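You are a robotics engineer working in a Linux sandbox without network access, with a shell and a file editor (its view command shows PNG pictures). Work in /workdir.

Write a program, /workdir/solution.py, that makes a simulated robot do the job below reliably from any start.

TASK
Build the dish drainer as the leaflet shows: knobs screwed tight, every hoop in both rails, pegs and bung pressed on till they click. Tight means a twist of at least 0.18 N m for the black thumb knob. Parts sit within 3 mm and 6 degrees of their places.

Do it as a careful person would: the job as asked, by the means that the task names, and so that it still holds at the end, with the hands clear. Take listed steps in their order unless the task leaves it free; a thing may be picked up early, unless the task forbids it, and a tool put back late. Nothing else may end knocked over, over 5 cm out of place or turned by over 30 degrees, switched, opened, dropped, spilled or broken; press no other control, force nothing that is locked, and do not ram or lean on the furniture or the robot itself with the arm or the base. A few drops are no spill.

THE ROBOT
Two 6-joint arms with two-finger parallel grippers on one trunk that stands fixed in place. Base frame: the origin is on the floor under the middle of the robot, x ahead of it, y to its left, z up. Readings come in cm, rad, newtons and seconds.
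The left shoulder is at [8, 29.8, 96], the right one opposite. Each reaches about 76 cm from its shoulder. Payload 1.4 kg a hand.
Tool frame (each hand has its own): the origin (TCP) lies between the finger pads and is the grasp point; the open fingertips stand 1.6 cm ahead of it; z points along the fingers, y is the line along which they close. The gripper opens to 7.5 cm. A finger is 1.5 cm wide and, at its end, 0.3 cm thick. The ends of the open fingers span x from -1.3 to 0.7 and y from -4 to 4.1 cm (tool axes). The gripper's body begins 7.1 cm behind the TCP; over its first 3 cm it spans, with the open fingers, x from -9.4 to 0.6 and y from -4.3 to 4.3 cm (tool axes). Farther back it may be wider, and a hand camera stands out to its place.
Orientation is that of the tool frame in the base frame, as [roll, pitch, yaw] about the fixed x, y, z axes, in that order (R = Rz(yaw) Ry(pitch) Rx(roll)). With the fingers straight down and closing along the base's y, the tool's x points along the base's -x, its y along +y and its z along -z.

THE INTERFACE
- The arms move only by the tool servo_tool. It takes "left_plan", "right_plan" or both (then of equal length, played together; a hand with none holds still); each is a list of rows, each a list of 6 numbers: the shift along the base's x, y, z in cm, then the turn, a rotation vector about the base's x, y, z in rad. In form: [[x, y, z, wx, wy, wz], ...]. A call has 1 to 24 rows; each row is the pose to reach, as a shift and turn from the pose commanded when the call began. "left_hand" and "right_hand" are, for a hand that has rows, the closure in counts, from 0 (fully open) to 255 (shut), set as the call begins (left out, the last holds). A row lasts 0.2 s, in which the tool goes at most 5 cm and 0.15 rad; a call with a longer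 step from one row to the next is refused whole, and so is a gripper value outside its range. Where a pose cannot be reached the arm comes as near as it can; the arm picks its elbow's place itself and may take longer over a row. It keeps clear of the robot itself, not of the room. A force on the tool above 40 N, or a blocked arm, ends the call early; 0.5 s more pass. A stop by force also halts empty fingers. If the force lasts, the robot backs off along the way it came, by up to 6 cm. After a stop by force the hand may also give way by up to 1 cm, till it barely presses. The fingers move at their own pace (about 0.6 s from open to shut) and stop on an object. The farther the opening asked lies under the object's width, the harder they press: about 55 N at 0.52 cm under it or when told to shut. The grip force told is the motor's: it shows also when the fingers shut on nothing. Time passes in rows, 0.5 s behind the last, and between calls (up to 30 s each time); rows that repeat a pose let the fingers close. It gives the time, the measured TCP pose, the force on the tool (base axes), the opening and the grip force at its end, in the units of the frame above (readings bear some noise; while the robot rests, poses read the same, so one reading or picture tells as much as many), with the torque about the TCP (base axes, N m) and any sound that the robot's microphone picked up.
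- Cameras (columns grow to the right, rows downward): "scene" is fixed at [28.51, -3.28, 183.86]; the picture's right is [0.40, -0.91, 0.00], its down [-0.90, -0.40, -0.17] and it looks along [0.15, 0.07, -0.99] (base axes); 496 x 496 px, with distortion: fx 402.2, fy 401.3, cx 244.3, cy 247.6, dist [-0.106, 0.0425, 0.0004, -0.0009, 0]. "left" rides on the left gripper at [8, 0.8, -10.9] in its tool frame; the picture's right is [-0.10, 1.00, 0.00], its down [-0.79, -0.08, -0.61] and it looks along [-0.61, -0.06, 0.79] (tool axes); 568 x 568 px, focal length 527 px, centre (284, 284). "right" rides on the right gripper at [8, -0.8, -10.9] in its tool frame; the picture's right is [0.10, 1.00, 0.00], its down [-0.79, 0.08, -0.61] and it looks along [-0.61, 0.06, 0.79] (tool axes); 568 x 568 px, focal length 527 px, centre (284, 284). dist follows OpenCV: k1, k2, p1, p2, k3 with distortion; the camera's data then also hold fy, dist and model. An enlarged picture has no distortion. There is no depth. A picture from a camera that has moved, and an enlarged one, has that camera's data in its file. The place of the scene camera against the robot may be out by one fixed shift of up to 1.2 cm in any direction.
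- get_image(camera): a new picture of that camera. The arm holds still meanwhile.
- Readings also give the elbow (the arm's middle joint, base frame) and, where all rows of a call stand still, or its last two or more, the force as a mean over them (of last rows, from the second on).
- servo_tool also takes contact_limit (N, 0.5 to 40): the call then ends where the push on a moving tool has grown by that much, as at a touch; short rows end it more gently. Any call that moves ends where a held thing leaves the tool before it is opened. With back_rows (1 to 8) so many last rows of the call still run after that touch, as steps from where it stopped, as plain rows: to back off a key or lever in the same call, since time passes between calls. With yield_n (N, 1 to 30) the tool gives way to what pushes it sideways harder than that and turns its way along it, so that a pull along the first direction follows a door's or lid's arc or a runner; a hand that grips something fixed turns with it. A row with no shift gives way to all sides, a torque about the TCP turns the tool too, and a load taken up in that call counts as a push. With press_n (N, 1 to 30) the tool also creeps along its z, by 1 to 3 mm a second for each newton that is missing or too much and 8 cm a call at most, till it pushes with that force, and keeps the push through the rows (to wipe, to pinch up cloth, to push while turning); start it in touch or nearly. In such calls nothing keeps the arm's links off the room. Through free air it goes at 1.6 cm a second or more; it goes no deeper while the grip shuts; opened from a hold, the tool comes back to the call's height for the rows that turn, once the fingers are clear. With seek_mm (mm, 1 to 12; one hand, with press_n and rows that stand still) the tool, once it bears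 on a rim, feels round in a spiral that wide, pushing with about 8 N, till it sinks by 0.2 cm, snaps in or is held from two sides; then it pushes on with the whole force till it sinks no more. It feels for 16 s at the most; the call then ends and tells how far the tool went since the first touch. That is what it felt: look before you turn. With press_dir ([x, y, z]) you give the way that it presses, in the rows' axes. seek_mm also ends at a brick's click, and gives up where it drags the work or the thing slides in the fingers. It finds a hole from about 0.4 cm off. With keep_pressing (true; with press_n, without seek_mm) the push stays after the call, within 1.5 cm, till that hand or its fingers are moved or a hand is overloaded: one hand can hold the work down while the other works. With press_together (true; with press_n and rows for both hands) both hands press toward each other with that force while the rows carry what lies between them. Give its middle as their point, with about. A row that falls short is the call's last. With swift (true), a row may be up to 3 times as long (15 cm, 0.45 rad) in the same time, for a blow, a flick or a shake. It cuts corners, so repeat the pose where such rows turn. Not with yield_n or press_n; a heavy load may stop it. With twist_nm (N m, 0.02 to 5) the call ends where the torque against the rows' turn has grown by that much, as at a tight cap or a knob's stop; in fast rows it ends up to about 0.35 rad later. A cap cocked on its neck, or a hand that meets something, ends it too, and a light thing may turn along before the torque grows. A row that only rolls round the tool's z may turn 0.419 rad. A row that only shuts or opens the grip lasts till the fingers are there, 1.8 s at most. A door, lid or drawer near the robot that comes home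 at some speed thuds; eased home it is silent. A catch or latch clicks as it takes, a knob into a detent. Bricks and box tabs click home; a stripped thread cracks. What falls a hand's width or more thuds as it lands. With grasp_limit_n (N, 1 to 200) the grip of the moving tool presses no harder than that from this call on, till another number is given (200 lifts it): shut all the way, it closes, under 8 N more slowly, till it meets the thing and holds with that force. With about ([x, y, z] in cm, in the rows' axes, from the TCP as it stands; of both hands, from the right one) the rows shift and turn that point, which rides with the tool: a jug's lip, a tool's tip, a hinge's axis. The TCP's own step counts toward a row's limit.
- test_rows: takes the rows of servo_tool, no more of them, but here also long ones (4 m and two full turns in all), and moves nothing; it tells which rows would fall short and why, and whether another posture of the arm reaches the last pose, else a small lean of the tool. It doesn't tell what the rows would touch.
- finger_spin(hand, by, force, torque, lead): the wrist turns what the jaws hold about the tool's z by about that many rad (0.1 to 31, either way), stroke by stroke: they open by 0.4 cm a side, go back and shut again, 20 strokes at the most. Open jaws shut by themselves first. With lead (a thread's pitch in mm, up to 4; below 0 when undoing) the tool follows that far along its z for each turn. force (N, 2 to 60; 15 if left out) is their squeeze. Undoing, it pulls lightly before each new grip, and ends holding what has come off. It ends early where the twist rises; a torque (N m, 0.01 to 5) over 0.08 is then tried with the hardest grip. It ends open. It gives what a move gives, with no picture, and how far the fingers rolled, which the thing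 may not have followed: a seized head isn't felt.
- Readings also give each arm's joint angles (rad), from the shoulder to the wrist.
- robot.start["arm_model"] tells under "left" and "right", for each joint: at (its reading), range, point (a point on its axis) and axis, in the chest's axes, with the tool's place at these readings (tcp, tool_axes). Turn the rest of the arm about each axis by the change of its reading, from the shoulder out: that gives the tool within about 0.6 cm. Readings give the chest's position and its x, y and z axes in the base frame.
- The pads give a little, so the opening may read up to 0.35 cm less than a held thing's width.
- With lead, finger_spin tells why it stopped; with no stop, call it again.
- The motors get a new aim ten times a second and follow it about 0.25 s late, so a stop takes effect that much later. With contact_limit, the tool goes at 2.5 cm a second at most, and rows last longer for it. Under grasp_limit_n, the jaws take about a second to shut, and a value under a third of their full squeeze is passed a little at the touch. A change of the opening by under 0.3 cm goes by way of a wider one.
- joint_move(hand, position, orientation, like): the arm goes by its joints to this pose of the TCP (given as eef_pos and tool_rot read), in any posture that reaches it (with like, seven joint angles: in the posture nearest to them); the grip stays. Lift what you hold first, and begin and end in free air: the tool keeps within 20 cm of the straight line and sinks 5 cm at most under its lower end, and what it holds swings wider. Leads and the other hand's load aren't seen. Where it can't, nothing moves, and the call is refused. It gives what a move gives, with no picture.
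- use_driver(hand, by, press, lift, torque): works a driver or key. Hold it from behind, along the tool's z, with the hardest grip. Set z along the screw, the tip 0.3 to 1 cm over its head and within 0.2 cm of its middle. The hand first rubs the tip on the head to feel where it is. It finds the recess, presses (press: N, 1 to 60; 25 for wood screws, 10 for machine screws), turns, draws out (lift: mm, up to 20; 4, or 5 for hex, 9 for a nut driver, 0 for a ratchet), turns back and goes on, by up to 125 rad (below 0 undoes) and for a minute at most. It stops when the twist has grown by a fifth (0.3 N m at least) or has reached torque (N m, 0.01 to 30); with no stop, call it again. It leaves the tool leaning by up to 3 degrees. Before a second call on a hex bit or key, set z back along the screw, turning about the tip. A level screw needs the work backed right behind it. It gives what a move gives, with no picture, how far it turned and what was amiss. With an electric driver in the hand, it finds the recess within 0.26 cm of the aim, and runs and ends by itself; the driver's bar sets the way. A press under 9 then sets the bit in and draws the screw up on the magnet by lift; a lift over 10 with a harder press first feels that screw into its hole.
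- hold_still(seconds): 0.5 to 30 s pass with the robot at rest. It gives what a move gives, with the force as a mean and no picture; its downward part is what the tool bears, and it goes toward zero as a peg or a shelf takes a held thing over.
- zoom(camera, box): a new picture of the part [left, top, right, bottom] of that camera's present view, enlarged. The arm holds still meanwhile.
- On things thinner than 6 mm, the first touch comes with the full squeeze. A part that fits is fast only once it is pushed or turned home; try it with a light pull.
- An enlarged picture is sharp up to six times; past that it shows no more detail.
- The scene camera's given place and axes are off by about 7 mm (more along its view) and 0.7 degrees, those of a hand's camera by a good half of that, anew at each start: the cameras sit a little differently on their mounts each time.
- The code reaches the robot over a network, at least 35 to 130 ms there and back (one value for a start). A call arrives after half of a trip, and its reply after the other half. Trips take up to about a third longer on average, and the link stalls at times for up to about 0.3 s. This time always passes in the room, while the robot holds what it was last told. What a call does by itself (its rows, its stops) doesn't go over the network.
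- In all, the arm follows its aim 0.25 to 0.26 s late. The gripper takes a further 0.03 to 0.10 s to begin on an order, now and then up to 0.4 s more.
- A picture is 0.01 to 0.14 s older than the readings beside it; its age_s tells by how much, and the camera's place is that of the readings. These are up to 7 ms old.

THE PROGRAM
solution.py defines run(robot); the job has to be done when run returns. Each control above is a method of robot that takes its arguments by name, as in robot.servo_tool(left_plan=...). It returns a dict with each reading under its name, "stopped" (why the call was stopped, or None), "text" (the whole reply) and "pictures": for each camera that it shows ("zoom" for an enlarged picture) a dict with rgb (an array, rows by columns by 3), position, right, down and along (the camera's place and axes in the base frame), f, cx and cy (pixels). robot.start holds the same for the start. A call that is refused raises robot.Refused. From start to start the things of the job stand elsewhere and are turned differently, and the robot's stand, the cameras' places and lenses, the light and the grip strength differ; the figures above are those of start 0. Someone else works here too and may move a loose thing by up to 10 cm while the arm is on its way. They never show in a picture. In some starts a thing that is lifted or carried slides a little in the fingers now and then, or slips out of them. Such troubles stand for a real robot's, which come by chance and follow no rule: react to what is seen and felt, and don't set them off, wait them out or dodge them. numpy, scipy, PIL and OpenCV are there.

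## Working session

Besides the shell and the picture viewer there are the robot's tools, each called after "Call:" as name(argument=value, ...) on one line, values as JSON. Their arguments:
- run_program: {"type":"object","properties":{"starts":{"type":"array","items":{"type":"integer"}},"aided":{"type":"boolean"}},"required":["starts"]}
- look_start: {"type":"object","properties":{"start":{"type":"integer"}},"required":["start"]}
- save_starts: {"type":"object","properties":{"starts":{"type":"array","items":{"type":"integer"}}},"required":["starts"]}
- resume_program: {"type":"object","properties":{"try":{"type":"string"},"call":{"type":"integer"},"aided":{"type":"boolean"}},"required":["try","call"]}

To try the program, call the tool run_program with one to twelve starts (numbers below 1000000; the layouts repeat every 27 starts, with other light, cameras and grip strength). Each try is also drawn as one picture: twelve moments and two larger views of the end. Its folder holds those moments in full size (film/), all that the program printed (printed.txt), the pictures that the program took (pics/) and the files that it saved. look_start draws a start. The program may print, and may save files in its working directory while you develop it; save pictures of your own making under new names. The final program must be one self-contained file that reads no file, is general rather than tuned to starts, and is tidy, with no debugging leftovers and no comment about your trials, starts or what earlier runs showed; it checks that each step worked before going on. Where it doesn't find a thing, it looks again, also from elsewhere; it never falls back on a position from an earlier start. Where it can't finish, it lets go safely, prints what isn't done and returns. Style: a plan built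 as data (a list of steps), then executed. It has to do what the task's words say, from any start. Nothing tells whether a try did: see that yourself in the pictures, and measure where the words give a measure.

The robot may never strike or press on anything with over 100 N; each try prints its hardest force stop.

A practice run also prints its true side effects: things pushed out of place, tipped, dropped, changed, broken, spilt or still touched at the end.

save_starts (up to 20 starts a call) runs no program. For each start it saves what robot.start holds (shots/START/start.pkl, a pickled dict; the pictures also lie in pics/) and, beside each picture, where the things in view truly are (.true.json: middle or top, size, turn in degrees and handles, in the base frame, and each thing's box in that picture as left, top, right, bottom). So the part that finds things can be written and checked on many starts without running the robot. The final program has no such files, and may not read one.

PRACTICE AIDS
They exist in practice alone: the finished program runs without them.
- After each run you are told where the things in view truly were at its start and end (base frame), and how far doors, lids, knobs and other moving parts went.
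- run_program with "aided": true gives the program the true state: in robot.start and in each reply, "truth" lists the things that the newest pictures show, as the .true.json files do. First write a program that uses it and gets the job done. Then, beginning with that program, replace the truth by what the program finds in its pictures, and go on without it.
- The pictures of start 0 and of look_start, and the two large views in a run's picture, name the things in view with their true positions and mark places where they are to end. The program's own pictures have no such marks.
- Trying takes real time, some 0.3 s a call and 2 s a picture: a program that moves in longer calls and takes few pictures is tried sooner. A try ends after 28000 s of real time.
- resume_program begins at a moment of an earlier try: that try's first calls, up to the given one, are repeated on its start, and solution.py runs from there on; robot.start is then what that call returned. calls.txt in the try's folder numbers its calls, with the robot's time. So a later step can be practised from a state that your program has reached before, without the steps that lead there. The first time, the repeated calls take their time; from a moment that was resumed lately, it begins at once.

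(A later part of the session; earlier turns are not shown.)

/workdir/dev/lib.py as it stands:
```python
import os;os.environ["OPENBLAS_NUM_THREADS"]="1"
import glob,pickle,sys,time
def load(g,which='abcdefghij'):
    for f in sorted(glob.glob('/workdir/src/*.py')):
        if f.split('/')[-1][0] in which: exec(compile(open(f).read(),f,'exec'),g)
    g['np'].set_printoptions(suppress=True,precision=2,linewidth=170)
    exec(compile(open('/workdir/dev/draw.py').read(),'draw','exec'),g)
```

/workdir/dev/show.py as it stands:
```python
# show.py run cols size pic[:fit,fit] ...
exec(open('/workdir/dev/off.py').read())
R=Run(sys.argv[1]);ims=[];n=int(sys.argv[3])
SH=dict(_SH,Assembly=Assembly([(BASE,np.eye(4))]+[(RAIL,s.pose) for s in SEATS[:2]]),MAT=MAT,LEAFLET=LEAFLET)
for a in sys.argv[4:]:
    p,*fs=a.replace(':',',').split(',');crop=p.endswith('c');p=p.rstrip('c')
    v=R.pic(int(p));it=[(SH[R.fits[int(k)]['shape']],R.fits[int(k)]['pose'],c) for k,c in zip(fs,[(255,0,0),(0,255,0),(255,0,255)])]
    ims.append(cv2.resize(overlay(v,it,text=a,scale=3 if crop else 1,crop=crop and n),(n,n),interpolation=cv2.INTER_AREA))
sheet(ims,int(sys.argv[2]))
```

```bash
cd /workdir && cat src/f_handling.py
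```

```text
# ---------------------------------------------------------------- handling

HOVER = 4.5
FOOTPRINT = Shape([block((-HALF_WIDTH, HALF_WIDTH), (-HALF_LENGTH, HALF_LENGTH), (-1, RIM))])
PROBE = Shape([lathe([(0.5, 0), (0.5, 1.5)])])
# The hand comes to the thing as approach says; the closing fingers square it up to the grip.
Move = namedtuple("Move", "cost arm approach grip opening start end")


def hovering(shape, T, tool):
    """The tool backed off from a grip on a shape until the fingertips are above all of it."""
    depth = apply(T, shape.corners)[:, 2].max() - apply(tool, FINGERTIP * Z)[2]
    return backed(tool, max(HOVER, depth + 1.2))


class Handler(Bench):
    """Looks at loose things closely, picks them up and puts them down."""

    def nearest_arm(self, point):
        return min(self.arms, key=lambda arm: norm(point[:2] - arm.chain.foot[:2]))

    def loose(self, part=None):
        return [thing for thing in self.things if thing.shape not in (BASE, STAND)
                and not thing.mounted and part in (None, thing.shape)]

    def close_view(self, points, distance, bodies, unlike=None):
        """A slanting view from a hand that shows the most of the points, unlike another view."""
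        middle = points.mean(0)
        arm = self.nearest_arm(middle)
        self.call_on(arm)
        if arm.opening < OPEN - 0.3 and not arm.held:
            arm.set_opening(OPEN)

        def merit(tool):
            view = arm.foresight(tool)
            shown = (view.shows(points, 25) & self.in_sight(view, points, bodies)).mean()
            slant = min(angle(view.eye - middle, Z), 50 * DEG)
            apart = min(angle(view.eye - middle, unlike.eye - middle), 60 * DEG) if unlike else 0
            return 3 * shown + slant + 2 * apart - 0.15 * norm(arm.angles(tool) - arm.angles(arm.aim))

        for farther in (0, 5, 10, 20):
            options = self.viewpoints(arm, [middle], distance + farther, 20)
            if options:
                self.travel(arm, max(options, key=merit))
                return arm.look()
        raise Trouble("there is no place to look from")

    def audit(self, view, *but):
        """Checks the other loose things that a close view happens to show; tells whether none is gone."""
        gone = []
        for thing in self.loose():
            part, bodies = thing.shape, self.bodies(thing)
            if (thing in but or part is HOOP or norm(thing.middle - view.eye) > 40
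                    or self.in_sight(view, apply(thing.pose, np.r_[part.inner, part.swatch]), bodies).mean() < 0.75):
                continue
            found = self.match(part, thing.pose, view, bodies, 0.5, 0.1)
            if not thing.sure and found.upright and found.likeness > 0.9 * part.usual_likeness and part is not RAIL:
                thing.pose, thing.sure = found.pose, True
            elif thing.sure and found.likeness < 0.12:
                thing.sure = False
                gone.append(thing)
        return not gone

    def look_out(self, arm, thing):
        """A view taken before the hand goes down, in which the neighbours must be where they were."""
        view = arm.look()
        if not self.audit(view, thing):
            raise Trouble(f"something near the {thing.shape.name} has been moved")
        return view

    def readings(self, thing, view):
        """Matches for a thing round its last place: lying flat, and leaning on something."""
        part, bodies = thing.shape, self.bodies(thing)
        flat = self.spot(part, view, grid(thing.middle, 2.4, 2.4, 0.3), bodies)
        best = max(flat, default=Match(0.0, thing.pose, view))
        leaning = [self.match(part, thing.pose, view, bodies, 0.3, 0.15)]
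        if max(best, *leaning).likeness < 0.75 or not best.upright:
            upright = max((found for found in flat if found.upright), default=best)
            guesses = [thing.pose, best.pose] + [upright.pose] * (upright is not best)
            for guess, axis in itertools.product(guesses, circle(1, 0, count=6)):
                tilt = turn(axis * min(0.55 / part.leverage[0], 0.45), apply(guess, part.middle))
                leaning.append(self.match(part, tilt @ guess, view, bodies, 0.3, 0.2))
        leaning = [self.match(part, found.pose, view, bodies, 0.1, 0.1) for found in sorted(leaning)[-6:]]
        matches = flat + [found._replace(leaning=True) for found in leaning]
        best = max(matches)
        if best.likeness < (0.8 if part.colour else 0.5):
            elsewhere = [found for found in self.spot(part, view, grid(thing.middle, 12, 12, 0.5), bodies, 6, 0.1)
                         if found.likeness > best.likeness + 0.05 and found.evidence > 0.7 * best.evidence
                         and self.vacant(part, found.pose, thing)]
            if elsewhere:
                return [max(elsewhere)]
        return matches

    def cross_check(self, thing, firsts, seconds):
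        """Of the readings in two views, the way of lying that fits both best."""
        part, bodies = thing.shape, self.bodies(thing)

        def seen_like(found, anchor):
            """A reading tried in the view of another, in its own place and in that of the other."""
            shift = apply(anchor.pose, part.middle) - apply(found.pose, part.middle)
            guesses = [pose(shift) @ found.pose] + [found.pose] * int(norm(shift) > 0.5)
            again = max(self.match(part, T, anchor.view, bodies, 0.35, 0.02 + 0.05 * found.leaning) for T in guesses)
            return again._replace(leaning=found.leaning)

        pairs = []
        for found in sorted(firsts)[-10:] + sorted(seconds)[-10:]:
            first = seen_like(seen_like(found, max(seconds)), max(firsts))
            pairs.append((first, seen_like(first, max(seconds))))
        return self.ranged(part, *max(pairs, key=lambda pair: pair[0].evidence + pair[1].evidence))

    def ranged(self, part, first, second):
        """The second match at the middle one of three ranges: by its size, by the first match and by the ground."""
        points = np.array([apply(found.pose, part.middle) for found in (first, second)])
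        rays = unit(points - [first.view.eye, second.view.eye])
        crossing = np.linalg.lstsq(rays.T, points[0] - points[1], rcond=None)[0][1]
        farther = np.median([0, crossing, self.floor_gap(part, second.pose) / -rays[1, 2]])
        return second._replace(pose=pose(farther * rays[1]) @ second.pose)

    def examine(self, thing):
        """Finds out just how a thing lies, from two sides unless it plainly stands upright.

        Tells whether it was there; if not, it is forgotten.
        """
        part, view, earlier = thing.shape, None, None
        for _ in range(4):
            before = thing.middle
            view = self.close_view(apply(thing.pose, part.inner), 20 + 1.2 * part.radius, self.bodies(thing), view)
            matches = self.readings(thing, view)
            self.audit(view, thing)
            found = max(matches)
            if found.likeness < 0.7 * part.usual_likeness:
                continue
            moved = norm(apply(found.pose, part.middle) - before) > 2.4
            plain = found.likeness > 0.6 or thing.sure and norm(found.pose[:3, 3] - thing.pose[:3, 3]) < 0.6
            if earlier and not moved:
                found = self.cross_check(thing, earlier, matches)
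            thing.pose, thing.leaning = found.pose, found.leaning
            if not moved and (earlier or found.upright and plain):
                thing.sure = True
                return True
            earlier = matches
        self.things.remove(thing)
        self.refuted.append(thing)
        return False

    def check_place(self, carrier, view=None):
        """Finds the base or the stand by hand; the fixed camera helps out, and a far shift has to be seen twice."""
        for _ in range(4):
            before = carrier.pose
            view = self.close_view(apply(before, carrier.shape.skin[::9]), 38, [], view)
            if not self.refind(carrier, view):
                self.call_on(None)
                self.refind(carrier, self.scene_view(apply(before, circle(32, 0))))
            elif norm(change(before, carrier.pose)[:3]) < 2.2:
                return view
        raise Trouble(f"the {'base' if carrier is self.base else 'hoop stand'} is not to be found")

    def empty_slots(self, but=None):
        hoops = [hoop for hoop in self.all_of(HOOP) if hoop is not but]
        return [T for T in self.stand.pose @ STAND_SLOTS if all(norm((T - hoop.pose)[:2, 3]) > 2 for hoop in hoops)]

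    def examine_stand(self):
        """Measures the hoop stand, and looks in its slots for any hoop that is missed."""
        view = None
        for _ in range(3):
            view = self.check_place(self.stand, view)
            matches = [self.match(HOOP, slot, view, self.bodies(), 0.1, 0.2) for slot in self.empty_slots()]
            likely = sorted(matches, reverse=True)[:len(STAND_SLOTS) - len(self.all_of(HOOP))]
            self.things += [Thing(HOOP, found.pose) for found in likely if found.likeness > 0.42]
            if len(self.all_of(HOOP)) == len(STAND_SLOTS):
                self.stand.sure = True
                return
        raise Trouble("a hoop is not in the stand")

    def forget_doubles(self):
        """Of two things that have turned out to be the same, keeps one to be looked at again."""
        for one, other in itertools.combinations(self.loose(), 2):
            if one.shape is other.shape and norm(one.middle - other.middle) < 2.0 and other in self.things:
                self.things.remove(other)
                one.sure = False

    def take_inventory(self):
        """Finds whatever is missing, and looks closely at whatever is in doubt."""
        with self.keeping_high():
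            for _ in range(30):
                self.forget_doubles()
                if doubtful := [thing for thing in self.loose() if not thing.sure]:
                    self.examine(min(doubtful, key=lambda thing: thing.middle[1]))
                elif self.missing():
                    self.survey()
                elif not self.stand.sure or len(self.all_of(HOOP)) < len(STAND_SLOTS):
                    self.examine_stand()
                else:
                    return
        raise Trouble("the parts cannot be made out")

    def locate(self, thing):
        """Measures a thing that is about to be gripped; tells whether it was there."""
        found = self.examine(thing)
        self.take_inventory()
        return found and thing in self.things

    def track(self, thing, view, slack):
        """Follows a thing as the hand comes nearer; one that is on its guides goes with the base."""
        if thing.mounted:
            self.track_base(view, apply(inv(self.base.pose), thing.pose[:3, 3]))
            return
        lean, bodies = slack / 2 if thing.leaning else 0.015, self.bodies(thing)
        found = self.match(thing.shape, thing.pose, view, bodies, slack, lean)
        if found.likeness < 0.6:
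            rough = self.match(thing.shape, thing.pose, view, bodies, 3 * slack, lean)
            other = self.match(thing.shape, rough.pose, view, bodies, slack, lean)
            if other.likeness > found.likeness + 0.1:
                found = other
        if found.likeness > 0.25 or found.support > 0.45:
            thing.pose = found.pose
        elif self.in_sight(view, apply(thing.pose, thing.shape.inner), bodies).mean() > 0.3:
            raise Trouble(f"the {thing.shape.name} has moved")

    def reach(self, arm, thing, grip, poses, opening, rise=HOVER, ignore=(), spare=0.25):
        """Of some poses of a thing, the one where a grip is easiest, and its cost."""
        hand, options = whole_hand(round(opening, 1)), []
        for T in poses:
            tool = T @ grip.tool
            if tool[2, 2] > -0.25 or (hand.corners @ tool[2, :3]).min() + tool[2, 3] < self.table + 0.1:
                continue
            if arm.room(tool) > 0.06:
                room = min(map(arm.room, (tool, raised(tool, rise), hovering(thing.shape, T, tool))))
                if room > 0.06:
                    misses = sum(norm(change(miss, tool) / [3, 3, 3, 1, 1, 1]) < 0.45 for miss in thing.misses)
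                    options.append((0.3 / room + 0.2 * abs(arm.angles(tool)[5]) + 3 * misses, T, tool))
        best = (np.inf, None)
        for cost, T, tool in sorted(options, key=lambda option: option[0]):
            if cost < best[0] - 0.3 and self.floor_gap(hand, tool) > 0.1 and self.gap(hand, tool, ignore, 0.3) > 0.25:
                gap = min(*(self.gap(hand, backed(tool, h), ignore) for h in (0, 1.5, 3, HOVER)),
                          *(self.gap(hand_shape(grip.width), raised(tool, h), [thing]) for h in (0, 2)))
                if gap > spare and min(self.wrist_gap(arm, raised(tool, h)) for h in (0, rise)) > 1.0:
                    sights = apply(T, [grip.point, grip.point * [1, 1, 0.2]])
                    screens = self.bodies(thing, self.base, margin=0.15 if thing in ignore else 0.9)
                    cost += 1 / gap + 2 * hidden((tool @ arm.mount)[:3, 3], sights, screens).sum()
                    cost += 3 * (self.floor_gap(hand, tool, 0.6) < 0.1)
                    best = min(best, (cost, T), key=lambda option: option[0])
        return best

    def holds(self, thing, grips, arms, skew=np.zeros(3)):
        """Moves without an end: the ways in which a thing can be gripped where it lies, best first."""
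        part, found = thing.shape, []
        gap = self.floor_gap(part, thing.pose)
        starts = part.alike(raised(thing.pose, -max(gap, -0.4) if gap < 0.3 else 0))
        for grip, arm in itertools.product(grips, arms):
            approach = grip._replace(tool=turn(skew, grip.point) @ grip.tool)
            for play, extra in ((2.0, 0), (1.0, 1), (0.6, 5)):
                opening = min(grip.width + play + 2 * abs(skew[0]), OPEN)
                cost, start = self.reach(arm, thing, approach, starts, opening)
                if start is not None:
                    cost, start = cost + grip.cost + extra + 25 * norm(skew), pose(thing.pose[:3, 3], start[:3, :3])
                    found.append(Move(cost, arm, approach, grip, opening, start, None))
                    break
        return sorted(found, key=lambda move: move.cost)

    def any_holds(self, thing):
        """All holds on a thing; where there are few, also some with the hand a little askew."""
        part = thing.shape
        found = self.holds(thing, part.grips, self.arms)
        rolls = (11, -11, 20, -20) if part is RAIL else (0, 0, 0, 4, -4, 0, 8, -8)
        for skew in np.outer(rolls, X) + self.lots.uniform(-1, 1, (len(rolls), 3)) * (1, 3, 1 if part is RAIL else 7):
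            if len(found) < 8:
                found += self.holds(thing, part.grips, self.arms, skew * DEG)
        return sorted(found, key=lambda move: move.cost)

    def plan_move(self, thing, holds, ends, rise=HOVER, spare=0.25):
        """The best move that takes a thing, by one of some holds, to one of some poses; or None."""
< truncated lines 273-289 >
...thing, self.look_out(arm, thing), 0.25)
        tool = thing.pose @ approach
        high = hovering(thing.shape, thing.pose, tool)
        arm.play([high] * 2 + between(high, backed(tool, 0.3), 0.5), rest=3)
        if arm.read("contact_force")[2] > 16:
            raise Trouble(f"the fingers met something on their way to the {thing.shape.name}")
        self.track(thing, arm.look(), 0.1)
        arm.line(thing.pose @ approach, 0.2, rest=1)
        if arm.read("contact_force")[2] > 10:
            arm.line(backed(arm.tool, 0.25), rest=4)
        arm.set_opening(0)
        hold = inv(arm.tool) @ thing.pose
        point = apply(hold, grip.point)
        hold = pose(-Y * point[1]) @ turn(swing((hold @ grip.tool)[:3, 1], Y), point) @ hold
        arm.held, arm.hold, arm.grip = thing, hold, grip
        if not arm.gripping:
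            raise Trouble(f"the fingers missed the {thing.shape.name}")
        thing.misses.clear()

    def pick(self, thing, move):
        """Grips and lifts a thing. A leaning rail is levelled first, for it may be cocked on a stud."""
        self.grasp(thing, move)
        arm, tool, lean = move.arm, move.arm.tool, swing(thing.pose[:3, 2], Z)
        level = raised(turn(lean, thing.middle) @ tool, thing.shape.radius * norm(lean))
        if thing.shape is RAIL and 2 * DEG < norm(lean) < 10 * DEG and self.gap(RAIL, thing.pose, [thing]) < 0.3:
            if arm.room(raised(level, HOVER)) > 0.03:
                tool = level
                arm.line(tool, 0.3, rest=2)
        arm.line(raised(tool, HOVER), 0.4 if thing.shape is HOOP else 0.8)

    def check_hold(self, arm, view):
        """Measures where the held thing is in the fingers; tells whether it was seen."""
        thing, tool = arm.held, arm.tool
        if not arm.gripping:
            raise Trouble(f"the {thing.shape.name} has slipped out")
        frame = tool @ pose(apply(arm.hold, arm.grip.point))
        sway = 8 if thing.shape is HOOP else 1
        spread = np.array([0.04, 0.02, 0.04, 0.1 * sway, 0.4, 0.1])
        found = None
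        for wide in (1, [8, 1, 8, 4, 12, 2], [20, 2, 20, 5, 30, 4]):
            other = fit(thing.shape, tool @ arm.hold, [view], spread * wide, self.bodies(thing), frame)
            if not found or other.support > found.support + 0.06 + 5 / (found.count + 1):
                found = other
        if found.support < 0.25 and found.count > 30:
            return False
        thing.pose, arm.hold = found.pose, inv(tool) @ found.pose
        return True

    def let_go(self, arm):
        thing, arm.held = arm.held, None
        if not thing.mounted:
            thing.pose = arm.tool @ arm.hold
        arm.set_opening(arm.grip.release)
        arm.line(hovering(thing.shape, thing.pose, arm.aim), 0.6, rest=2)

    def put_down(self, arm, end):
        """Sets the held thing down by sight or, if it is not seen, by touch."""
        self.travel(arm, raised(end @ inv(arm.hold), 3.0))
        if self.check_hold(arm, arm.look()):
            tool = end @ inv(arm.hold)
            near = raised(tool, 0.6)
            arm.play(between(arm.aim, near, 0.6) + between(near, raised(tool, -0.15), 0.2), rest=1)
        else:
            arm.press(3, rest=15)
        self.let_go(arm)

    def free_places(self, thing, rotation, near, within, keep_out=()):
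        """Free places, the roomy and the near ones first: for each, the poses that fit there."""
        part, standing = thing.shape, thing.shape.standing(rotation)
        low, high = self.mat.points[:, :2].min(0) - [0, 15], self.mat.points[:, :2].max(0) + [0, 16]
        footprint = apply(standing, part.inner[::len(part.inner) // 20 + 1] / 0.75 - part.middle / 3)
        footprint = (footprint[:, None] + circle(1.0, 0, count=4)).reshape(-1, 3)
        turns = [turn(Z * (self.mat_yaw + yaw * DEG)) for yaw in range(0, 360, 90 if part is RAIL else 15)]
        footprints = np.vstack([apply(T, footprint) for T in turns])
        places, taken = self.on_ground(grid(near, within, within, 1.5)), []
        places = places[((places[:, :2] > low) & (places[:, :2] < high)).all(1)]
        places = places[np.argsort(norm(places[:, :2] - near[:2], axis=1))]
        for spare, place in itertools.product((2.8, 2.0) if part is RAIL else (2.0, 1.0), places):
            if any(norm(place - other) < 2 * min(spare, 2) for other in taken):
                continue
            if self.gap(PROBE, pose(place), [thing]) < spare:
                continue
            under = self.on_ground(footprints + place)
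            fine = (under[:, 2] == place[2]) & ((under[:, :2] > low) & (under[:, :2] < high)).all(1)
            for solid in keep_out:
                fine &= solid.distance(footprints + place) > 0
            poses = [pose(place) @ T @ standing for T in itertools.compress(turns, fine.reshape(len(turns), -1).all(1))]
            poses = [T for T in poses if self.gap(part, T, [thing], spare) == spare]
            if poses:
                taken.append(place)
                yield [each for T in poses for each in part.alike(T, 4 if rotation[2, 2] < 0.999 else 1)]

    def carry(self, thing, holds, places, next_grips=None):
        """Takes a thing to the first of some places that will do; tells whether there was one."""
        for ends in itertools.islice(places, 24 if holds else 0):
            move = self.plan_move(thing, holds, ends, spare=1.0)
            if move and next_grips and not self.can_grip(thing, move.end, next_grips):
                ends = [T for T in ends if self.can_grip(thing, T, next_grips)]
                move = self.plan_move(thing, holds, ends, spare=1.0)
            if move:
                self.pick(thing, move)
                self.put_down(move.arm, move.end)
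                return True
        return False

    def can_grip(self, thing, T, grips):
        """Whether a thing that is let go in a pose can be taken again by one of some grips."""
        poses = thing.shape.alike(thing.shape.settled(T), 4)
        return any(self.reach(arm, thing, grip, poses, grip.release, ignore=[thing])[0] < np.inf
                   for grip in grips for arm in self.arms)

    def set_aside(self, thing, keep_out=()):
        """Moves a thing to a handy place: upright, or lying so that the next grip can right it or turn it round."""
        part, middle = thing.shape, thing.middle
        tilt, holds = angle(thing.pose[:3, 2], Z), self.any_holds(thing)
        arms = sorted({hold.arm for hold in holds}, key=lambda arm: norm((middle - arm.chain.foot)[:2]))
        righting = [grip for grip in part.grips if 40 < abs(grip.pitch) < (70 if part.leans else 55)]
        turning = [grip for grip in part.grips if grip.pitch == -90]
        for rest in part.rests:
            new_tilt = angle(rest[:3, 2], Z)
            if new_tilt > tilt + 0.6:
                break
            steep, slanting = ([grip for grip in part.grips[::2] if low <= (rest @ grip.tool)[2, 2] < high]
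                               for low, high in ((-2, -0.9), (-0.9, -0.6)))
            next_grips = [righting, turning] if 1 < new_tilt < 2 else [steep, slanting]
            for grips, arm, rotation in itertools.product(next_grips, arms, part.releases(rest)):
                places = (ends for ends in self.free_places(thing, rotation, arm.chain.foot + 36 * X, 36, keep_out)
                          if new_tilt < tilt - 0.3 or norm(apply(ends[0], part.middle) - middle) > 2)
                if self.carry(thing, holds, places, grips):
                    return True
        return False

    def shift(self, thing, keep_out=()):
        """Sets a thing aside or, if it is hemmed in, one of its neighbours."""
        if self.set_aside(thing, keep_out):
            return
        around = lathe([(15, 0), (15, 200)], *thing.middle[:2])
        for other in sorted(self.in_lane(around, self.loose()), key=lambda other: norm(other.middle - thing.middle)):
            if other is not thing and other.shape is not HOOP and other in self.things:
                if not self.locate(other) or self.set_aside(other, [*keep_out, around]):
                    return
        raise Trouble(f"the {thing.shape.name} cannot be gripped where it lies")

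    def lane(self, shape, T, way):
        """The room that a shape sweeps on its way, with some to spare."""
        points = apply(T, shape.corners)
        points = points[ConvexHull(points).vertices, None] + np.r_[circle(2.2, -1, count=8), circle(2.2, 20, count=8)]
        return Solid(np.r_[points, points + way].reshape(-1, 3))

    def in_lane(self, lane, things):
        return [thing for thing in things if lane.distance(apply(thing.pose, thing.shape.points)).min() < 0]

    def stretch(self, base):
        """How far the nearer arm has to reach for the farthest stud."""
        shoulders = [arm.chain.foot + arm.errors[FOOT] for arm in self.arms]
        return max(norm((apply(base, (*stud, 0)) - shoulders)[:, :2], axis=1).min() for stud in STUDS)

    def working_place(self):
        """Where the base should stand so that a hand can turn straight above each stud."""
        base = self.base.pose
        front = self.mat.points[:, 0].min()

        def cost(goal):
            way = goal - base[:3, 3]
            lane = self.lane(FOOTPRINT, base, way)
            studs = apply(base, [(*stud, 0) for stud in STUDS]) + way
            far = self.stretch(pose(way) @ base)
            overhang = front + 0.5 - (apply(base, [(*post, 0) for post in STUDS + PINS]) + way)[:, 0].min()
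            cramped = 17.5 - abs(studs[:, 1] - self.stand.middle[1]).min()
            return (0.3 * max(far - 43.5, 0) ** 2 + 2 * max(overhang, 0) ** 2 + 0.2 * max(overhang + 3, 0)
                    + 0.25 * max(cramped, 0) + 0.15 * norm(way) + min(norm(way), 0.7)
                    + len(self.in_lane(lane, self.loose())) + 99 * len(self.in_lane(lane, [self.stand])))

        return min(grid(base[:3, 3] - 10 * X, 12, 18, 1.0), key=cost)

    def rim_grip(self, way):
        """The arm and the grip for sliding the base, where the pull runs through its middle."""
        base = self.base.pose
        half = np.array([HALF_WIDTH, HALF_LENGTH]) - 0.2
        point = (way @ base[:3, :3])[:2]
        across = np.argmax(abs(point) / half)
        point *= half[across] / abs(point[across])
        options = []
        for aside, yaw, roll, arm in itertools.product((0, -2, 2, -4, 4), (0, 180), (0, -7, 7), self.arms):
            at = point.copy()
            at[1 - across] = np.clip(at[1 - across] + aside, 3 - half[1 - across], half[1 - across] - 3)
            grips = pinches((*at, RIM - 0.4), 0.4, 0.25, abs(aside) + abs(roll), yaw + 90 - 90 * across, roll)
            for grip in (grip for grip in grips if abs(grip.pitch) <= 15):
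                cost, _ = self.reach(arm, self.base, grip, [base], 2.4)
                if cost < np.inf and arm.room(pose(way) @ base @ grip.tool) > 0.1:
                    lane = self.lane(whole_hand(2.4), base @ grip.tool, way)
                    options.append((cost + grip.cost + 3 * len(self.in_lane(lane, self.loose())), arm, grip, lane))
        if not options:
            raise Trouble("the rim of the base is out of reach")
        return min(options, key=lambda option: option[0])[1:]

    def pull_base(self, arm, grip, way):
        """Slides the base by its rim; where it sticks, the hand pulls harder and eases it off the mat."""
        self.call_on(arm)
        arm.set_opening(2.4)
        self.travel(arm, raised(self.base.pose @ grip.tool, HOVER))
        self.track_base(arm.look(), grip.point, 3.0)
        tool = self.base.pose @ grip.tool
        arm.line(raised(tool, 1.0), 0.7, rest=2)
        arm.line(tool, 0.3, rest=2)
        bearing = arm.read("contact_force")[2]
        arm.set_opening(0)
        if not 0.15 < arm.opening < 0.8:
            raise Trouble("the fingers missed the rim")
        end, force = pose(way) @ tool, 3 * unit(way)
        for _ in range(5):
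            left = (end[:3, 3] - arm.tool[:3, 3]) @ unit(way)
            if left > 0.6:
                path = between(pose(-left * unit(way)) @ end, end, 0.6)
                arm.play([arm.pushing(T, force) for T in path], rest=2)
                force += unit(way) + Z * np.clip(2 + 0.7 * (arm.read("contact_force")[2] - bearing), 0, 5)
        arm.line(arm.tool, 0.6)
        self.shift_load(self.base, pose((arm.tool - tool)[:3, 3]) @ self.base.pose)
        self.level(self.base)
        arm.set_opening(2.0)
        arm.line(raised(arm.aim, HOVER))

    def track_base(self, view, point, doubt=1.0):
        """Measures the base against the hand, most exactly round a point of the base."""
        base = self.base.pose
        shape, bodies = self.assembly([thing for thing in self.load(self.base) if thing.shape in (BASE, RAIL)])
        if len(shape.visible_edges(base, view, bodies)[0]) < 80:
            shape, bodies = self.assembly(self.landmarks(self.base))
        about = apply(base, point)
        guess = turn(swing(base[:3, 2], Z), about) @ base
        spread = np.array([0.12 * doubt, 0.12 * doubt, 0.08 + 0.04 * doubt, 0.4, 0.4, 0.3 * doubt])
        frame = pose(about, guess[:3, :3])
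        found = fit(shape, guess, [view], spread, bodies, frame)
        if found.support < 0.7:
            others = [fit(shape, guess @ pose(Y * along), [view], (0.6, 0.25, *spread[2:5], 2), bodies, frame)
                      for along in (-1.5, -1, -0.5, 0, 0.5, 1, 1.5)]
            other = fit(shape, max(others, key=lambda each: each.support).pose, [view], spread, bodies, frame)
            if other.support > found.support + 0.04 and other.support * other.count > found.support * found.count + 3:
                found = other
        if found.support > 0.27:
            self.shift_load(self.base, found.pose)
        elif found.count > 50:
            raise Trouble("the base has moved")

    def clear_way(self, way):
        """Sets aside what the base or the hand would run into; returns the arm and its grip."""
        lanes = [self.lane(FOOTPRINT, self.base.pose, way)]
        for _ in range(20):
            blocking = self.in_lane(lanes[0], self.loose())
            if not blocking:
                arm, grip, lane = self.rim_grip(way)
                lanes[1:] = [lane]
                blocking = self.in_lane(lane, self.loose())
                if not blocking:
                    return arm, grip
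            thing = max(blocking, key=lambda thing: thing.shape.radius)
            if self.locate(thing) and any(self.in_lane(lane, [thing]) for lane in lanes):
                self.shift(thing, lanes)
        raise Trouble("the way of the base cannot be cleared")

    def bring_base_near(self):
        for near_enough in (1.2, 2.1, 2.1):
            way = self.working_place() - self.base.pose[:3, 3]
            if norm(way) < near_enough:
                return
            self.pull_base(*self.clear_way(way), way)
            self.check_place(self.base)
```

```bash
cd /workdir && cat src/g_building.py
```

```text
# ---------------------------------------------------------------- building

# A seat is a part's place on the base. At entry above it the part meets its guides with
# its feet (points of the part); it is then laid down, screwed or clicked on.
Seat = namedtuple("Seat", "part pose entry fasten feet", defaults=([(0, 0, 0)],))
RAIL_TOP = FLOOR + 2.0
SEATS = (
    [Seat(RAIL, pose((x, 5.5, FLOOR), rot(Z * 90 * DEG)), STUD_TOP - FLOOR, "lay", [11.5 * X, -11.5 * X])
     for x in (5, -5)]
    + [Seat(KNOB, pose((*stud, RAIL_TOP)), STUD_TOP - RAIL_TOP, "screw") for stud in STUDS]
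    + [Seat(BUNG, pose((*DRAIN, DRAIN_TOP - 0.86)), 0.86, "click")]
    + [Seat(HOOP, pose((0, 5.5 + y, FLOOR)), 2.0, "lay", [5 * X, -5 * X]) for y in HOOP_HOLES]
    + [Seat(CUP, pose((*RING, FLOOR)), RING_TOP - FLOOR, "lay")]
    + [Seat(DIVIDER, pose((*RING, FLOOR + 0.2)), 7.8, "lay")]
    + [Seat(PEG, pose((*pin, FLOOR)), PIN_TOP - FLOOR, "click") for pin in PINS]
)
TURNING_GRIP = min(KNOB.grips, key=lambda grip: grip.cost)
KNOB_CLEARANCE = 0.4  # the hand turns a knob as if it stood this much higher, clear of the rail
STROKE_STEP = 0.14
MOST_TURNS = 16
TIGHT = 0.42  # N m as read, which includes the friction of the wrist
# A picture tells least along the line of sight. Each try at a seat gives how far off in
# that direction the hand first looks from (None: no extra look), and how far off it aims.
TRIES = ((0, 0), (None, 0), (-7, 0.15), (8, -0.15), (0, 0.3), (None, -0.3))
GIVE = 1 / 30  # cm per N that the hand yields without the readings showing it
STEEPEST = {"lay": 23, "screw": 0, "click": 15}  # the most pitch, in degrees, of a grip that mounts a part
SEATED = {"lay": 0.4, "screw": 0.25, "click": 0.25}  # the most that a seated part may seem to stand proud
UPRIGHT = 2.3 * DEG  # a hoop that leans more in the play of its holes is set straight


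def seated(seat, offset):
    return offset[2] < SEATED[seat.fasten] and abs(offset[5]) < 4 * DEG


class Builder(Handler):
    """Puts the parts on the base."""

    def find_bench(self):
        for arm in self.arms:
            self.choose_home(arm)
        with self.keeping_high():
            self.call_on(None)
        self.find_base()
        self.find_mat()
        self.find_leaflet()

    def calibrate_arms(self):
        with self.keeping_high():
            for arm in self.arms:
                self.call_on(arm)
                self.calibrate(arm)
        shift = np.mean([arm.errors[FOOT] for arm in self.arms], axis=0)
        self.furniture.update({name: Solid(solid.points + shift) for name, solid in TRUNK.items()})

    def plan_mount(self, thing, seat):
        place = self.base.pose @ seat.pose
        arms = [self.nearest_arm(place[:3, 3])] if seat.fasten == "screw" else self.arms
        grips = [grip for grip in seat.part.grips
                 if abs(grip.pitch) <= STEEPEST[seat.fasten] and abs(grip.point[0]) < 5 and grip.cost < 10]
        return self.plan_move(thing, self.holds(thing, grips, arms), seat.part.alike(place), seat.entry + 3)

    def relay_places(self, thing, seat, lane):
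        """Free places between the arms from which a thing could be mounted."""
        middle = min(apply(self.base.pose, np.outer(np.arange(-15, 16), Y)), key=lambda point: abs(point[1]))
        for ends in itertools.islice(self.free_places(thing, np.eye(3), middle, 18, [lane]), 24):
            now, thing.pose = thing.pose, ends[0]
            move = self.plan_mount(thing, seat)
            thing.pose = now
            if move:
                yield ends

    def fetch(self, seat):
        """Picks up a part in a grip that can mount it, after clearing its seat and putting it handy."""
        place = self.base.pose @ seat.pose
        arm, lane = self.nearest_arm(place[:3, 3]), self.lane(seat.part, place, Z)
        for _ in range(8):
            blocking = self.in_lane(lane, self.loose())
            thing = min(blocking or self.loose(seat.part),
                        key=lambda thing: (thing.shape is seat.part, norm((thing.middle - arm.chain.foot)[:2])))
            if not self.locate(thing):
                continue
            if thing.shape is seat.part and len(blocking) < 2:
                if move := self.plan_mount(thing, seat):
                    self.pick(thing, move)
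                    return
                if self.nearest_arm(thing.middle) is not arm and self.carry(
                        thing, self.holds(thing, seat.part.grips, self.arms), self.relay_places(thing, seat, lane)):
                    continue
            self.shift(thing, [lane])
        raise Trouble(f"the {seat.part.name} cannot be gripped as it has to be")

    def above(self, arm, seat, height):
        """The tool's pose that holds the part so high above its seat."""
        return self.base.pose @ raised(seat.pose, height) @ inv(arm.hold)

    def standoff(self, arm, seat):
        """Where the feet of the held part are, seen from their places."""
        return apply(inv(self.base.pose @ seat.pose) @ arm.tool @ arm.hold, seat.feet) - seat.feet

    def sight(self, arm, seat, doubt=1.0):
        """Measures the held part and the base in one picture; returns the part's height."""
        view = arm.look()
        if not self.check_hold(arm, view) and not arm.held.mounted:
            raise Trouble(f"the {seat.part.name} is not seen in the fingers")
        self.track_base(view, seat.pose[:3, 3], doubt)
        return self.standoff(arm, seat)[:, 2].max()

    def take_bearings(self, arm, seat, aside):
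        """Sights the seat from well above it, and from so far aside if there is room."""
        tool = self.above(arm, seat, seat.entry + 3)
        shifted = pose(aside * unit(tool[:3, 0] * [1, 1, 0])) @ tool
        self.travel(arm, shifted if arm.room(shifted) > 0.1 and self.arm_gap(arm, shifted) > 2 else tool)
        self.sight(arm, seat, 2.0)

    def sink(self, arm, seat, height):
        """Lowers the part straight down toward a height; returns the height that it gets to."""
        arm.line(raised(arm.aim, min((self.above(arm, seat, height) - arm.aim)[2, 3], 0)), 0.3, rest=1)
        return self.standoff(arm, seat)[:, 2].max()

    def approach(self, arm, seat, aside):
        """Lowers the part to just over its guides, aiming off by what the soft arm lags sideways."""
        high, low = (self.above(arm, seat, seat.entry + height) for height in (2.2, 1.1))
        arm.play(between(arm.aim, high, 0.6) + between(high, low, 0.3), rest=3)
        self.sight(arm, seat)
        for height in (0.7, 0.3):
            lag = 0.8 * change(arm.tool, arm.aim) * [1, 1, 0, 0, 0, 1]
            tool = self.above(arm, seat, seat.entry + height) @ pose(aside * X)
            arm.line(changed(tool, np.clip(lag, -0.5, 0.5)), 0.2, rest=2)

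    def enter(self, arm, seat, feel):
        """Tries to get the part onto its guides, if need be by feeling round; tells whether it went."""
        if seat.fasten == "click":
            return self.snap(arm, 22, seek_mm=4) or self.sight(arm, seat) < seat.entry - 0.5
        if self.sink(arm, seat, seat.entry - 0.8) > seat.entry - 0.35:
            if not feel:
                return False
            arm.press(8, seek_mm=4)
            return self.enter(arm, seat, feel=False)
        deeper = max(seat.entry - 1.6, 0)
        return (seat.fasten == "screw"
                or self.sink(arm, seat, deeper) + GIVE * arm.read("contact_force")[2] < deeper + 0.8)

    def insert(self, arm, seat):
        """Brings the held part over its seat and onto its guides."""
        if seat.fasten == "screw":
            seat = max(self.strokes(arm, seat), key=len)[0]
        for tries, (lookout, aside) in enumerate(TRIES):
            if lookout is not None:
                self.take_bearings(arm, seat, lookout)
            if norm(rotvec(arm.hold @ arm.grip.tool)) > 15 * DEG:
                raise Trouble(f"the {seat.part.name} has turned in the fingers")
            self.approach(arm, seat, aside)
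            if self.enter(arm, seat, feel=tries > 0 and seat.part in (RAIL, KNOB)):
                arm.held.mounted = True
                return
        raise Trouble(f"the {seat.part.name} does not go in")

    def lay(self, arm, seat):
        """Lowers the part all the way; one that sticks is pressed down."""
        arm.line(self.above(arm, seat, -0.1), 0.3, rest=2)
        for proud, force, options in ((0.2, 3, {}), (0.45, 8, {}), (0.6, 10, {"seek_mm": 3})):
            if self.sight(arm, seat) < proud:
                return
            arm.press(force, **options)
        if self.sight(arm, seat) > seat.entry - 0.6:
            arm.held.mounted = False
            raise Trouble(f"the {seat.part.name} does not go down")

    def snap(self, arm, force, **options):
        """Presses; tells whether a click was heard."""
        self.link.heard = ""
        arm.press(force, **options)
        return "snap" in self.link.heard or "click" in self.link.heard

    def click(self, arm, seat):
        if "snap" in self.link.heard or "click" in self.link.heard:
            return
        if not (self.snap(arm, 30, rest=15) or self.sight(arm, seat) < 0.15):
            arm.held.mounted = False
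            raise Trouble(f"the {seat.part.name} does not click")

    def strokes(self, arm, seat):
        """The clockwise rows of seats through which the hand can turn a knob."""
        rows, hand = [[]], whole_hand(5.4)
        for yaw in np.arange(0, 4 * np.pi, STROKE_STEP):
            turned = seat._replace(pose=seat.pose @ turn(-Z * yaw))
            tool = self.above(arm, turned, 0.2)
            if min(arm.room(tool), arm.room(raised(tool, 4))) > 0.06 and self.gap(hand, tool, [arm.held]) > 0.25:
                rows[-1].append(turned)
            else:
                rows.append([])
        rows = [row for row in rows if len(row) >= 5]
        if not rows:
            raise Trouble("there is no room to turn the knob")
        return rows

    def present_stroke(self, arm, seat):
        def merit(row):
            return len(row) - 100 * min(norm(change(arm.aim, self.above(arm, each, 0))[3:]) for each in row)

        return max(self.strokes(arm, seat), key=merit)

    def seating(self, thing, seat, view):
        """How a part sits on its guides, as a shift and turn from its seat; None if it is not seen there."""
        self.track_base(view, seat.pose[:3, 3])
        thing.pose = self.base.pose @ seat.pose
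        spread = (0.04, 0.04, 0.3, 2 if seat.part is HOOP else 0.7, 0.7, 8 if seat.part is DIVIDER else 0.5)
        fits = [fit(seat.part, raised(thing.pose, height), [view], spread, self.bodies(thing), thing.pose)
                for height in (0, min(seat.entry, 1.2) / 2)]
        found = fits[int(fits[1].support > fits[0].support + 0.03)]
        return change(np.eye(4), inv(thing.pose) @ found.pose) if found.support > 0.35 else None

    def regrip(self, arm, row):
        """Turns the open hand back along a row and takes the knob again; returns the knob's height."""
        arm.set_opening(5.4)
        arm.play(self.ahead(arm, row[::2][::-1], KNOB_CLEARANCE), rest=3, swift=True)
        offset = self.seating(arm.held, row[0], arm.look())
        if offset is None:
            raise Trouble("the knob is not on its stud")
        if norm(self.standoff(arm, row[0]) - Z * KNOB_CLEARANCE) > 0.25:
            arm.line(self.above(arm, row[0], KNOB_CLEARANCE), rest=2)
        arm.set_opening(0)
        if not arm.gripping:
            raise Trouble("the fingers missed the knob")
        return offset[2]

    def ahead(self, arm, row, height):
        """The tool's poses along what is left of a row."""
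        tools = [self.above(arm, seat, height) for seat in row]
        return tools[np.argmin([norm(change(arm.aim, tool)[3:]) for tool in tools]) + 1:]

    def tighten(self, arm, row):
        """Turns on by little until the knob is tight; tells whether the row sufficed."""
        for tool in self.ahead(arm, row, KNOB_CLEARANCE):
            arm.play([tool], rest=2)
            if arm.read("torque")[2] > TIGHT:
                return True
        return False

    def screw(self, arm, seat):
        """Turns a knob down stroke by stroke; each stroke draws the loose base back to where it stood."""
        anchor = self.base.pose @ seat.pose
        arm.play(self.ahead(arm, self.present_stroke(arm, seat), 0.2)[:24], twist_nm=0.25)
        arm.grip, arm.hold = TURNING_GRIP, inv(TURNING_GRIP.tool)
        turned = 0
        while turned < MOST_TURNS * 2 * np.pi:
            row = self.present_stroke(arm, seat)
            turned += len(row) * STROKE_STEP
            height = self.regrip(arm, row)
            drift = change(anchor, self.base.pose @ seat.pose)[:3] * [1, 1, 0]
            tools = [pose(-np.clip(drift, -0.4, 0.4)) @ tool for tool in self.ahead(arm, row, KNOB_CLEARANCE)]
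            if height > 0.2:
                arm.play(tools[1::2], swift=True)
            elif arm.play(tools[:24], twist_nm=0.15) and self.tighten(arm, row):
                return
        raise Trouble("the knob does not get tight")

    def inspect(self, thing, seat, view=None):
        """The seating of a part that was left on its guides; a doubtful one is seen from more sides."""
        offsets = []
        for k in range(3):
            if k or not view:
                points = apply(thing.pose, seat.part.inner)
                view = self.close_view(points, 20 + seat.part.radius, self.bodies(thing), view)
            offset = self.seating(thing, seat, view)
            self.level(self.base)
            if offset is not None:
                offsets.append(offset)
                if seated(seat, offset) or len(offsets) > 1:
                    break
        if not offsets:
            thing.mounted = thing.sure = False
            raise Trouble(f"the {seat.part.name} is not in its place")
        return offsets[-1]

    def occupant(self, seat):
        """The part that an earlier attempt left on a seat, if any."""
        for thing in self.all_of(seat.part):
            T = inv(self.base.pose @ seat.pose) @ thing.pose
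            if norm(T[:2, 3]) < 0.8 and T[2, 3] < seat.entry - 0.3 and T[2, 2] > 0.98:
                thing.mounted = True
            if norm(T[:2, 3]) < 1.4 and thing.mounted:
                return thing
        return None

    def take_again(self, thing, seat, offset):
        """Grips a part that is already on its guides."""
        thing.pose = self.base.pose @ seat.pose @ pose(Z * offset[2], rot(Z * offset[5]))
        move = self.plan_mount(thing, seat)
        if not move:
            raise Trouble(f"the {seat.part.name} cannot be gripped again")
        self.grasp(thing, move)

    def turned_seat(self, arm, seat):
        """The seat, turned as the held part stands on it or is most easily put on it."""
        thing, places = arm.held, seat.part.alike(self.base.pose @ seat.pose)
        if thing.mounted:
            place = min(places, key=lambda T: norm(change(thing.pose, T)))
        else:
            _, place = self.reach(arm, thing, arm.grip, places, arm.grip.release, seat.entry + 3, [thing])
        if place is None:
            raise Trouble(f"the place of the {seat.part.name} is out of reach")
        return seat._replace(pose=inv(self.base.pose) @ place)

    def straighten(self, hoop, seat, offset, past):
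        """Tips a leaning hoop a little past upright, so that it stays near that side of its holes."""
        self.take_again(hoop, seat, offset)
        arm, side = self.at_work, -np.sign(offset[3])
        for _ in range(5):
            offset = self.seating(hoop, seat, arm.look())
            if offset is None or side * offset[3] > past:
                break
            place = self.base.pose @ seat.pose
            tip = 0.8 * (side * (past + 0.5 * DEG) - offset[3])
            arm.line(turn(tip * place[:3, 0], place[:3, 3]) @ arm.aim, rest=4)
        self.let_go(arm)
        return self.inspect(hoop, seat, arm.look())

    def install(self, arm, seat):
        """Puts the held part in its place, lets it go and checks how it sits."""
        self.call_on(arm)
        thing, seat = arm.held, self.turned_seat(arm, seat)
        self.link.heard = ""
        if not thing.mounted:
            self.insert(arm, seat)
        getattr(self, seat.fasten)(arm, seat)
        self.let_go(arm)
        offset = self.inspect(thing, seat, arm.look())
        for past in (0.8, 1.2, 0.8, 1.5):
            if seat.part is HOOP and abs(offset[3]) > UPRIGHT:
                offset = self.straighten(thing, seat, offset, past * DEG)
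        if not seated(seat, offset):
            raise Trouble(f"the {seat.part.name} does not sit right")

    def holding(self):
        return next((arm for arm in self.arms if arm.held), None)

    def mount(self, seat):
        """Fills a seat, going on from wherever an earlier attempt left off."""
        if not self.holding():
            if thing := self.occupant(seat):
                offset = self.inspect(thing, seat)
                if seat.fasten != "lay" or not seated(seat, offset):
                    self.take_again(thing, seat, offset)
            else:
                self.fetch(seat)
        if arm := self.holding():
            self.install(arm, seat)
        self.occupant(seat).finished = True

    def lift_clear(self, arm):
        for _ in range(5):
            higher = (raised if arm.held else backed)(arm.tool, 2.5)
            if arm is self.at_work and self.arm_gap(arm, arm.tool) < 2.0 and arm.room(higher) > 0.02:
                arm.line(higher, 0.6)

    def stow(self, arm):
        """Puts what the hand holds on any free place."""
        thing, grip = arm.held, arm.grip
        for rest in thing.shape.rests:
            places = self.free_places(thing, rest[:3, :3], arm.chain.foot + 34 * X, 36)
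            if thing.shape is HOOP:
                places = ([slot] for slot in self.empty_slots(thing))
            for ends in itertools.islice(places, 20):
                _, end = self.reach(arm, thing, grip, [T for end in ends for T in thing.shape.alike(end)],
                                    grip.release, ignore=[thing])
                if end is not None:
                    return self.put_down(arm, end)
        self.put_down(arm, thing.origin)

    def free_hands(self, keep=None):
        """Gets the hands clear, and empty of all but one kind of part."""
        for arm in self.arms:
            if arm.held and (arm.held.mounted or not arm.gripping):
                if not arm.held.mounted:
                    T = arm.tool @ arm.hold
                    arm.held.pose, arm.held.sure = raised(T, -self.floor_gap(arm.held.shape, T)), False
                arm.held = None
            if not arm.held and arm.read("grasp_force") > 3:
                arm.set_opening(min(arm.opening + 1.0, OPEN))
            self.lift_clear(arm)
            if arm.held:
                arm.grip = arm.grip._replace(tool=inv(arm.hold))
                if arm.held.shape is not keep:
                    self.stow(arm)

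    def recover(self):
        """Finds out how things stand after a failed attempt. A hoop, hard to put away, stays in the hand."""
        self.free_hands(keep=HOOP)
        if self.stand:
            with self.keeping_high():
                self.check_place(self.base)
            self.take_inventory()
            if self.stretch(self.base.pose) > 48 and not all(knob.finished for knob in self.all_of(KNOB)):
                self.bring_base_near()

    def withdraw(self):
        self.free_hands()
        self.call_on(None)

    def attempt(self, step):
        """Carries out a step, trying again after a trouble; tells whether it is done."""
        for tries in range(5):
            try:
                if tries:
                    self.recover()
                step.action(self, *step.arguments)
                return True
            except Trouble as trouble:
                print(f"{step.name}: {trouble}")
        return False


# ---------------------------------------------------------------- the plan

Step = namedtuple("Step", "name action arguments", defaults=((),))
WITHDRAW = Step("take the hands away", Builder.withdraw)
PLAN = [
    Step("find the base and the table", Builder.find_bench),
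    Step("calibrate the arms", Builder.calibrate_arms),
    Step("find the parts", Builder.take_inventory),
    Step("bring the base within reach", Builder.bring_base_near),
    *(Step(f"mount {part.name} {number}", Builder.mount, (seat,))
      for part, seats in itertools.groupby(SEATS, key=lambda seat: seat.part)
      for number, seat in enumerate(seats, 1)),
    WITHDRAW,
]


def run(robot):
    builder = Builder(robot)
    for done, step in enumerate(PLAN):
        if not builder.attempt(step):
            builder.attempt(WITHDRAW)
            print("Not done:", ", ".join(step.name for step in PLAN[done:-1] or [step]))
            return
    print("The dish drainer is built.")
```

```bash
cd /workdir && sed -n 270,292p src/f_handling.py; cat dev/l.sh; cat runs/037_start164/printed.txt | head -30; sh dev/l.sh 037_start164 0 400 170 | tail -70
```

```text
    def plan_move(self, thing, holds, ends, rise=HOVER, spare=0.25):
        """The best move that takes a thing, by one of some holds, to one of some poses; or None."""
        best = None
        for hold in holds:
            if best and hold.cost > best.cost - 1:
                break
            cost, end = self.reach(hold.arm, thing, hold.grip, ends, hold.grip.release, rise, [thing], spare)
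            if end is not None and (not best or hold.cost + cost < best.cost):
                best = hold._replace(cost=hold.cost + cost, end=end)
        return best

    def grasp(self, thing, move):
        arm, grip, approach = move.arm, move.grip, move.approach.tool
        thing.pose = thing.origin = move.start
        thing.misses.append(move.start @ approach)
        self.call_on(arm)
        arm.set_opening(move.opening)
        self.travel(arm, hovering(thing.shape, thing.pose, thing.pose @ approach))
        self.track(thing, self.look_out(arm, thing), 0.25)
        tool = thing.pose @ approach
        high = hovering(thing.shape, thing.pose, tool)
        arm.play([high] * 2 + between(high, backed(tool, 0.3), 0.5), rest=3)
#!/bin/bash
# l.sh run from to [width]: log without any fits
grep -v "fit#\|False .'stops so far[^']*'\]\|LET_GO\|PUT_DOWN\|SNAP\|CHECKPOINT" /workdir/runs/$1/log.txt | awk -v a=${2:-0} -v b=${3:-99999} '{n=substr($1,2)+0; if(n>=a&&n<=b)print}' | tr -s ' ' | sed 's/^\[\([0-9]*\) \(p[0-9]*\) [0-9]*s\]/\1 \2/; s/\[ /[/g; s/ \]/]/g; s/; the commanded pose is now the measured one//' | cut -c1-${4:-170}
find the parts: the hoop stand is not to be found
find the parts: the hoop stand is not to be found
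find the parts: the hoop stand is not to be found
find the parts: the hoop stand is not to be found
find the parts: the hoop stand is not to be found
Not done: find the parts, bring the base within reach, mount rail 1, mount rail 2, mount knob 1, mount knob 2, mount knob 3, mount knob 4, mount bung 1, mount hoop 1, mount hoop 2, mount hoop 3, mount hoop 4, mount hoop 5, mount hoop 6, mount cup 1, mount divider 1, mount peg 1, mount peg 2, mount peg 3
calls 237 pics 95 sim 664.4 real 973 cpu 203
[0 p-1 0s] ===== find the base and the table
7 p2 ===== calibrate the arms
92 p26 ===== find the parts
92 p26 SURVEY
121 p40 EXAMINE peg@[56.6 -40.77 75.86] T95
123 p41 AUDIT sure peg@[51.09 -32.46 74.68] T0
123 p41 AUDIT sure bung@[45.76 -33.34 74.74] T2
126 p42 EXAMINE peg@[38.7 -32.21 74.94] T1
129 p43 EXAMINE divider@[61.52 -29.04 74.71] T1
131 p44 EXAMINE cup@[74.53 -26.49 74.4] T9
136 p46 EXAMINE knob@[54.81 -20.46 74.9] T5
139 p47 AUDIT sure knob@[43.28 -18.92 74.77] T1
139 p47 AUDIT sure knob@[48.03 -16.33 74.88] T7
139 p47 EXAMINE knob@[38.01 -11.96 75.12] T2
141 p48 EXAMINE rail@[46.58 7.66 74.56] T4
145 p49 EXAMINE rail@[37.62 12.09 74.6] T4
147 p50 CHECK_PLACE hoop stand@[66.24 -44.32 74.25] T5 
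165 p58 TROUBLE in check_place the hoop stand is not to be found
165 p58 RECOVER
165 p58 CHECK_PLACE BASE@[61.32 2.6 75.05] T0
167 p59 CHECK_PLACE hoop stand@[66.24 -44.32 75.05] T0 
183 p67 TROUBLE in check_place the hoop stand is not to be found
183 p67 RECOVER
183 p67 CHECK_PLACE BASE@[61.27 2.76 75.05] T0
185 p68 CHECK_PLACE hoop stand@[66.24 -44.32 75.05] T0 
201 p76 TROUBLE in check_place the hoop stand is not to be found
201 p76 RECOVER
201 p76 CHECK_PLACE BASE@[61.23 2.63 75.05] T0
203 p77 CHECK_PLACE hoop stand@[66.24 -44.32 75.05] T0 
219 p85 TROUBLE in check_place the hoop stand is not to be found
219 p85 RECOVER
219 p85 CHECK_PLACE BASE@[61.25 2.64 75.05] T0
221 p86 CHECK_PLACE hoop stand@[66.24 -44.32 75.05] T0 
237 p94 TROUBLE in check_place the hoop stand is not to be found
237 p94 ===== take the hands away
```

```bash
cd /workdir && cat dev/off.py | head -80; python dev/show.py 037_start164 4 480 26 27 28 29 30 31 32 50; ls runs/037_start164
```

```text
# offline: b=offline('012_start9',130)
import sys;sys.path.insert(0,'/workdir/dev')
from lib import *
load(globals())
import base64,pickle as _pk
_h=open('/workdir/dev/harness.py').read()
_D={}
exec(_h[_h.index('def _nm'):_h.index('def fit(')]);exec(_h[_h.index('_SH='):_h.index('def checkpoint')]);exec(_h[_h.index('def restore'):_h.index('_run=run')])
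def offline(name,n):
    R=Run(name);rd=[m[3] for m in R.D['moves'] if m[0]<=n][-1]
    class Rob:
        start=rd
        class Refused(Exception): pass
    b=restore(globals().get('Builder',Handler),Rob(),base64.b64encode(open(f'{R.dir}/cp_{n}.pkl','rb').read()))
    return b,R
def plot(b,extra=(),path='/workdir/tmp/a.png'):
    im=np.full((420,780,3),255,np.uint8);px=lambda P:np.c_[390-P[:,1]*6,(85-P[:,0])*6].astype(np.int32)
    def poly(P,c,t=1): cv2.polylines(im,[cv2.convexHull(px(P))],True,c,t)
    poly(b.mat.points,(255,150,100))
    for s in b.furniture.values(): poly(s.points,(150,150,150))
    for t in b.things:
        for s in t.shape.solids: poly(apply(t.pose,s.points),(0,0,0))
    for P in extra: poly(P,(0,0,255))
    cv2.imwrite(path,im)
calls.txt
cp_237.pkl
film
film.png
log.pkl
log.txt
pics
printed.txt
solution.py
```

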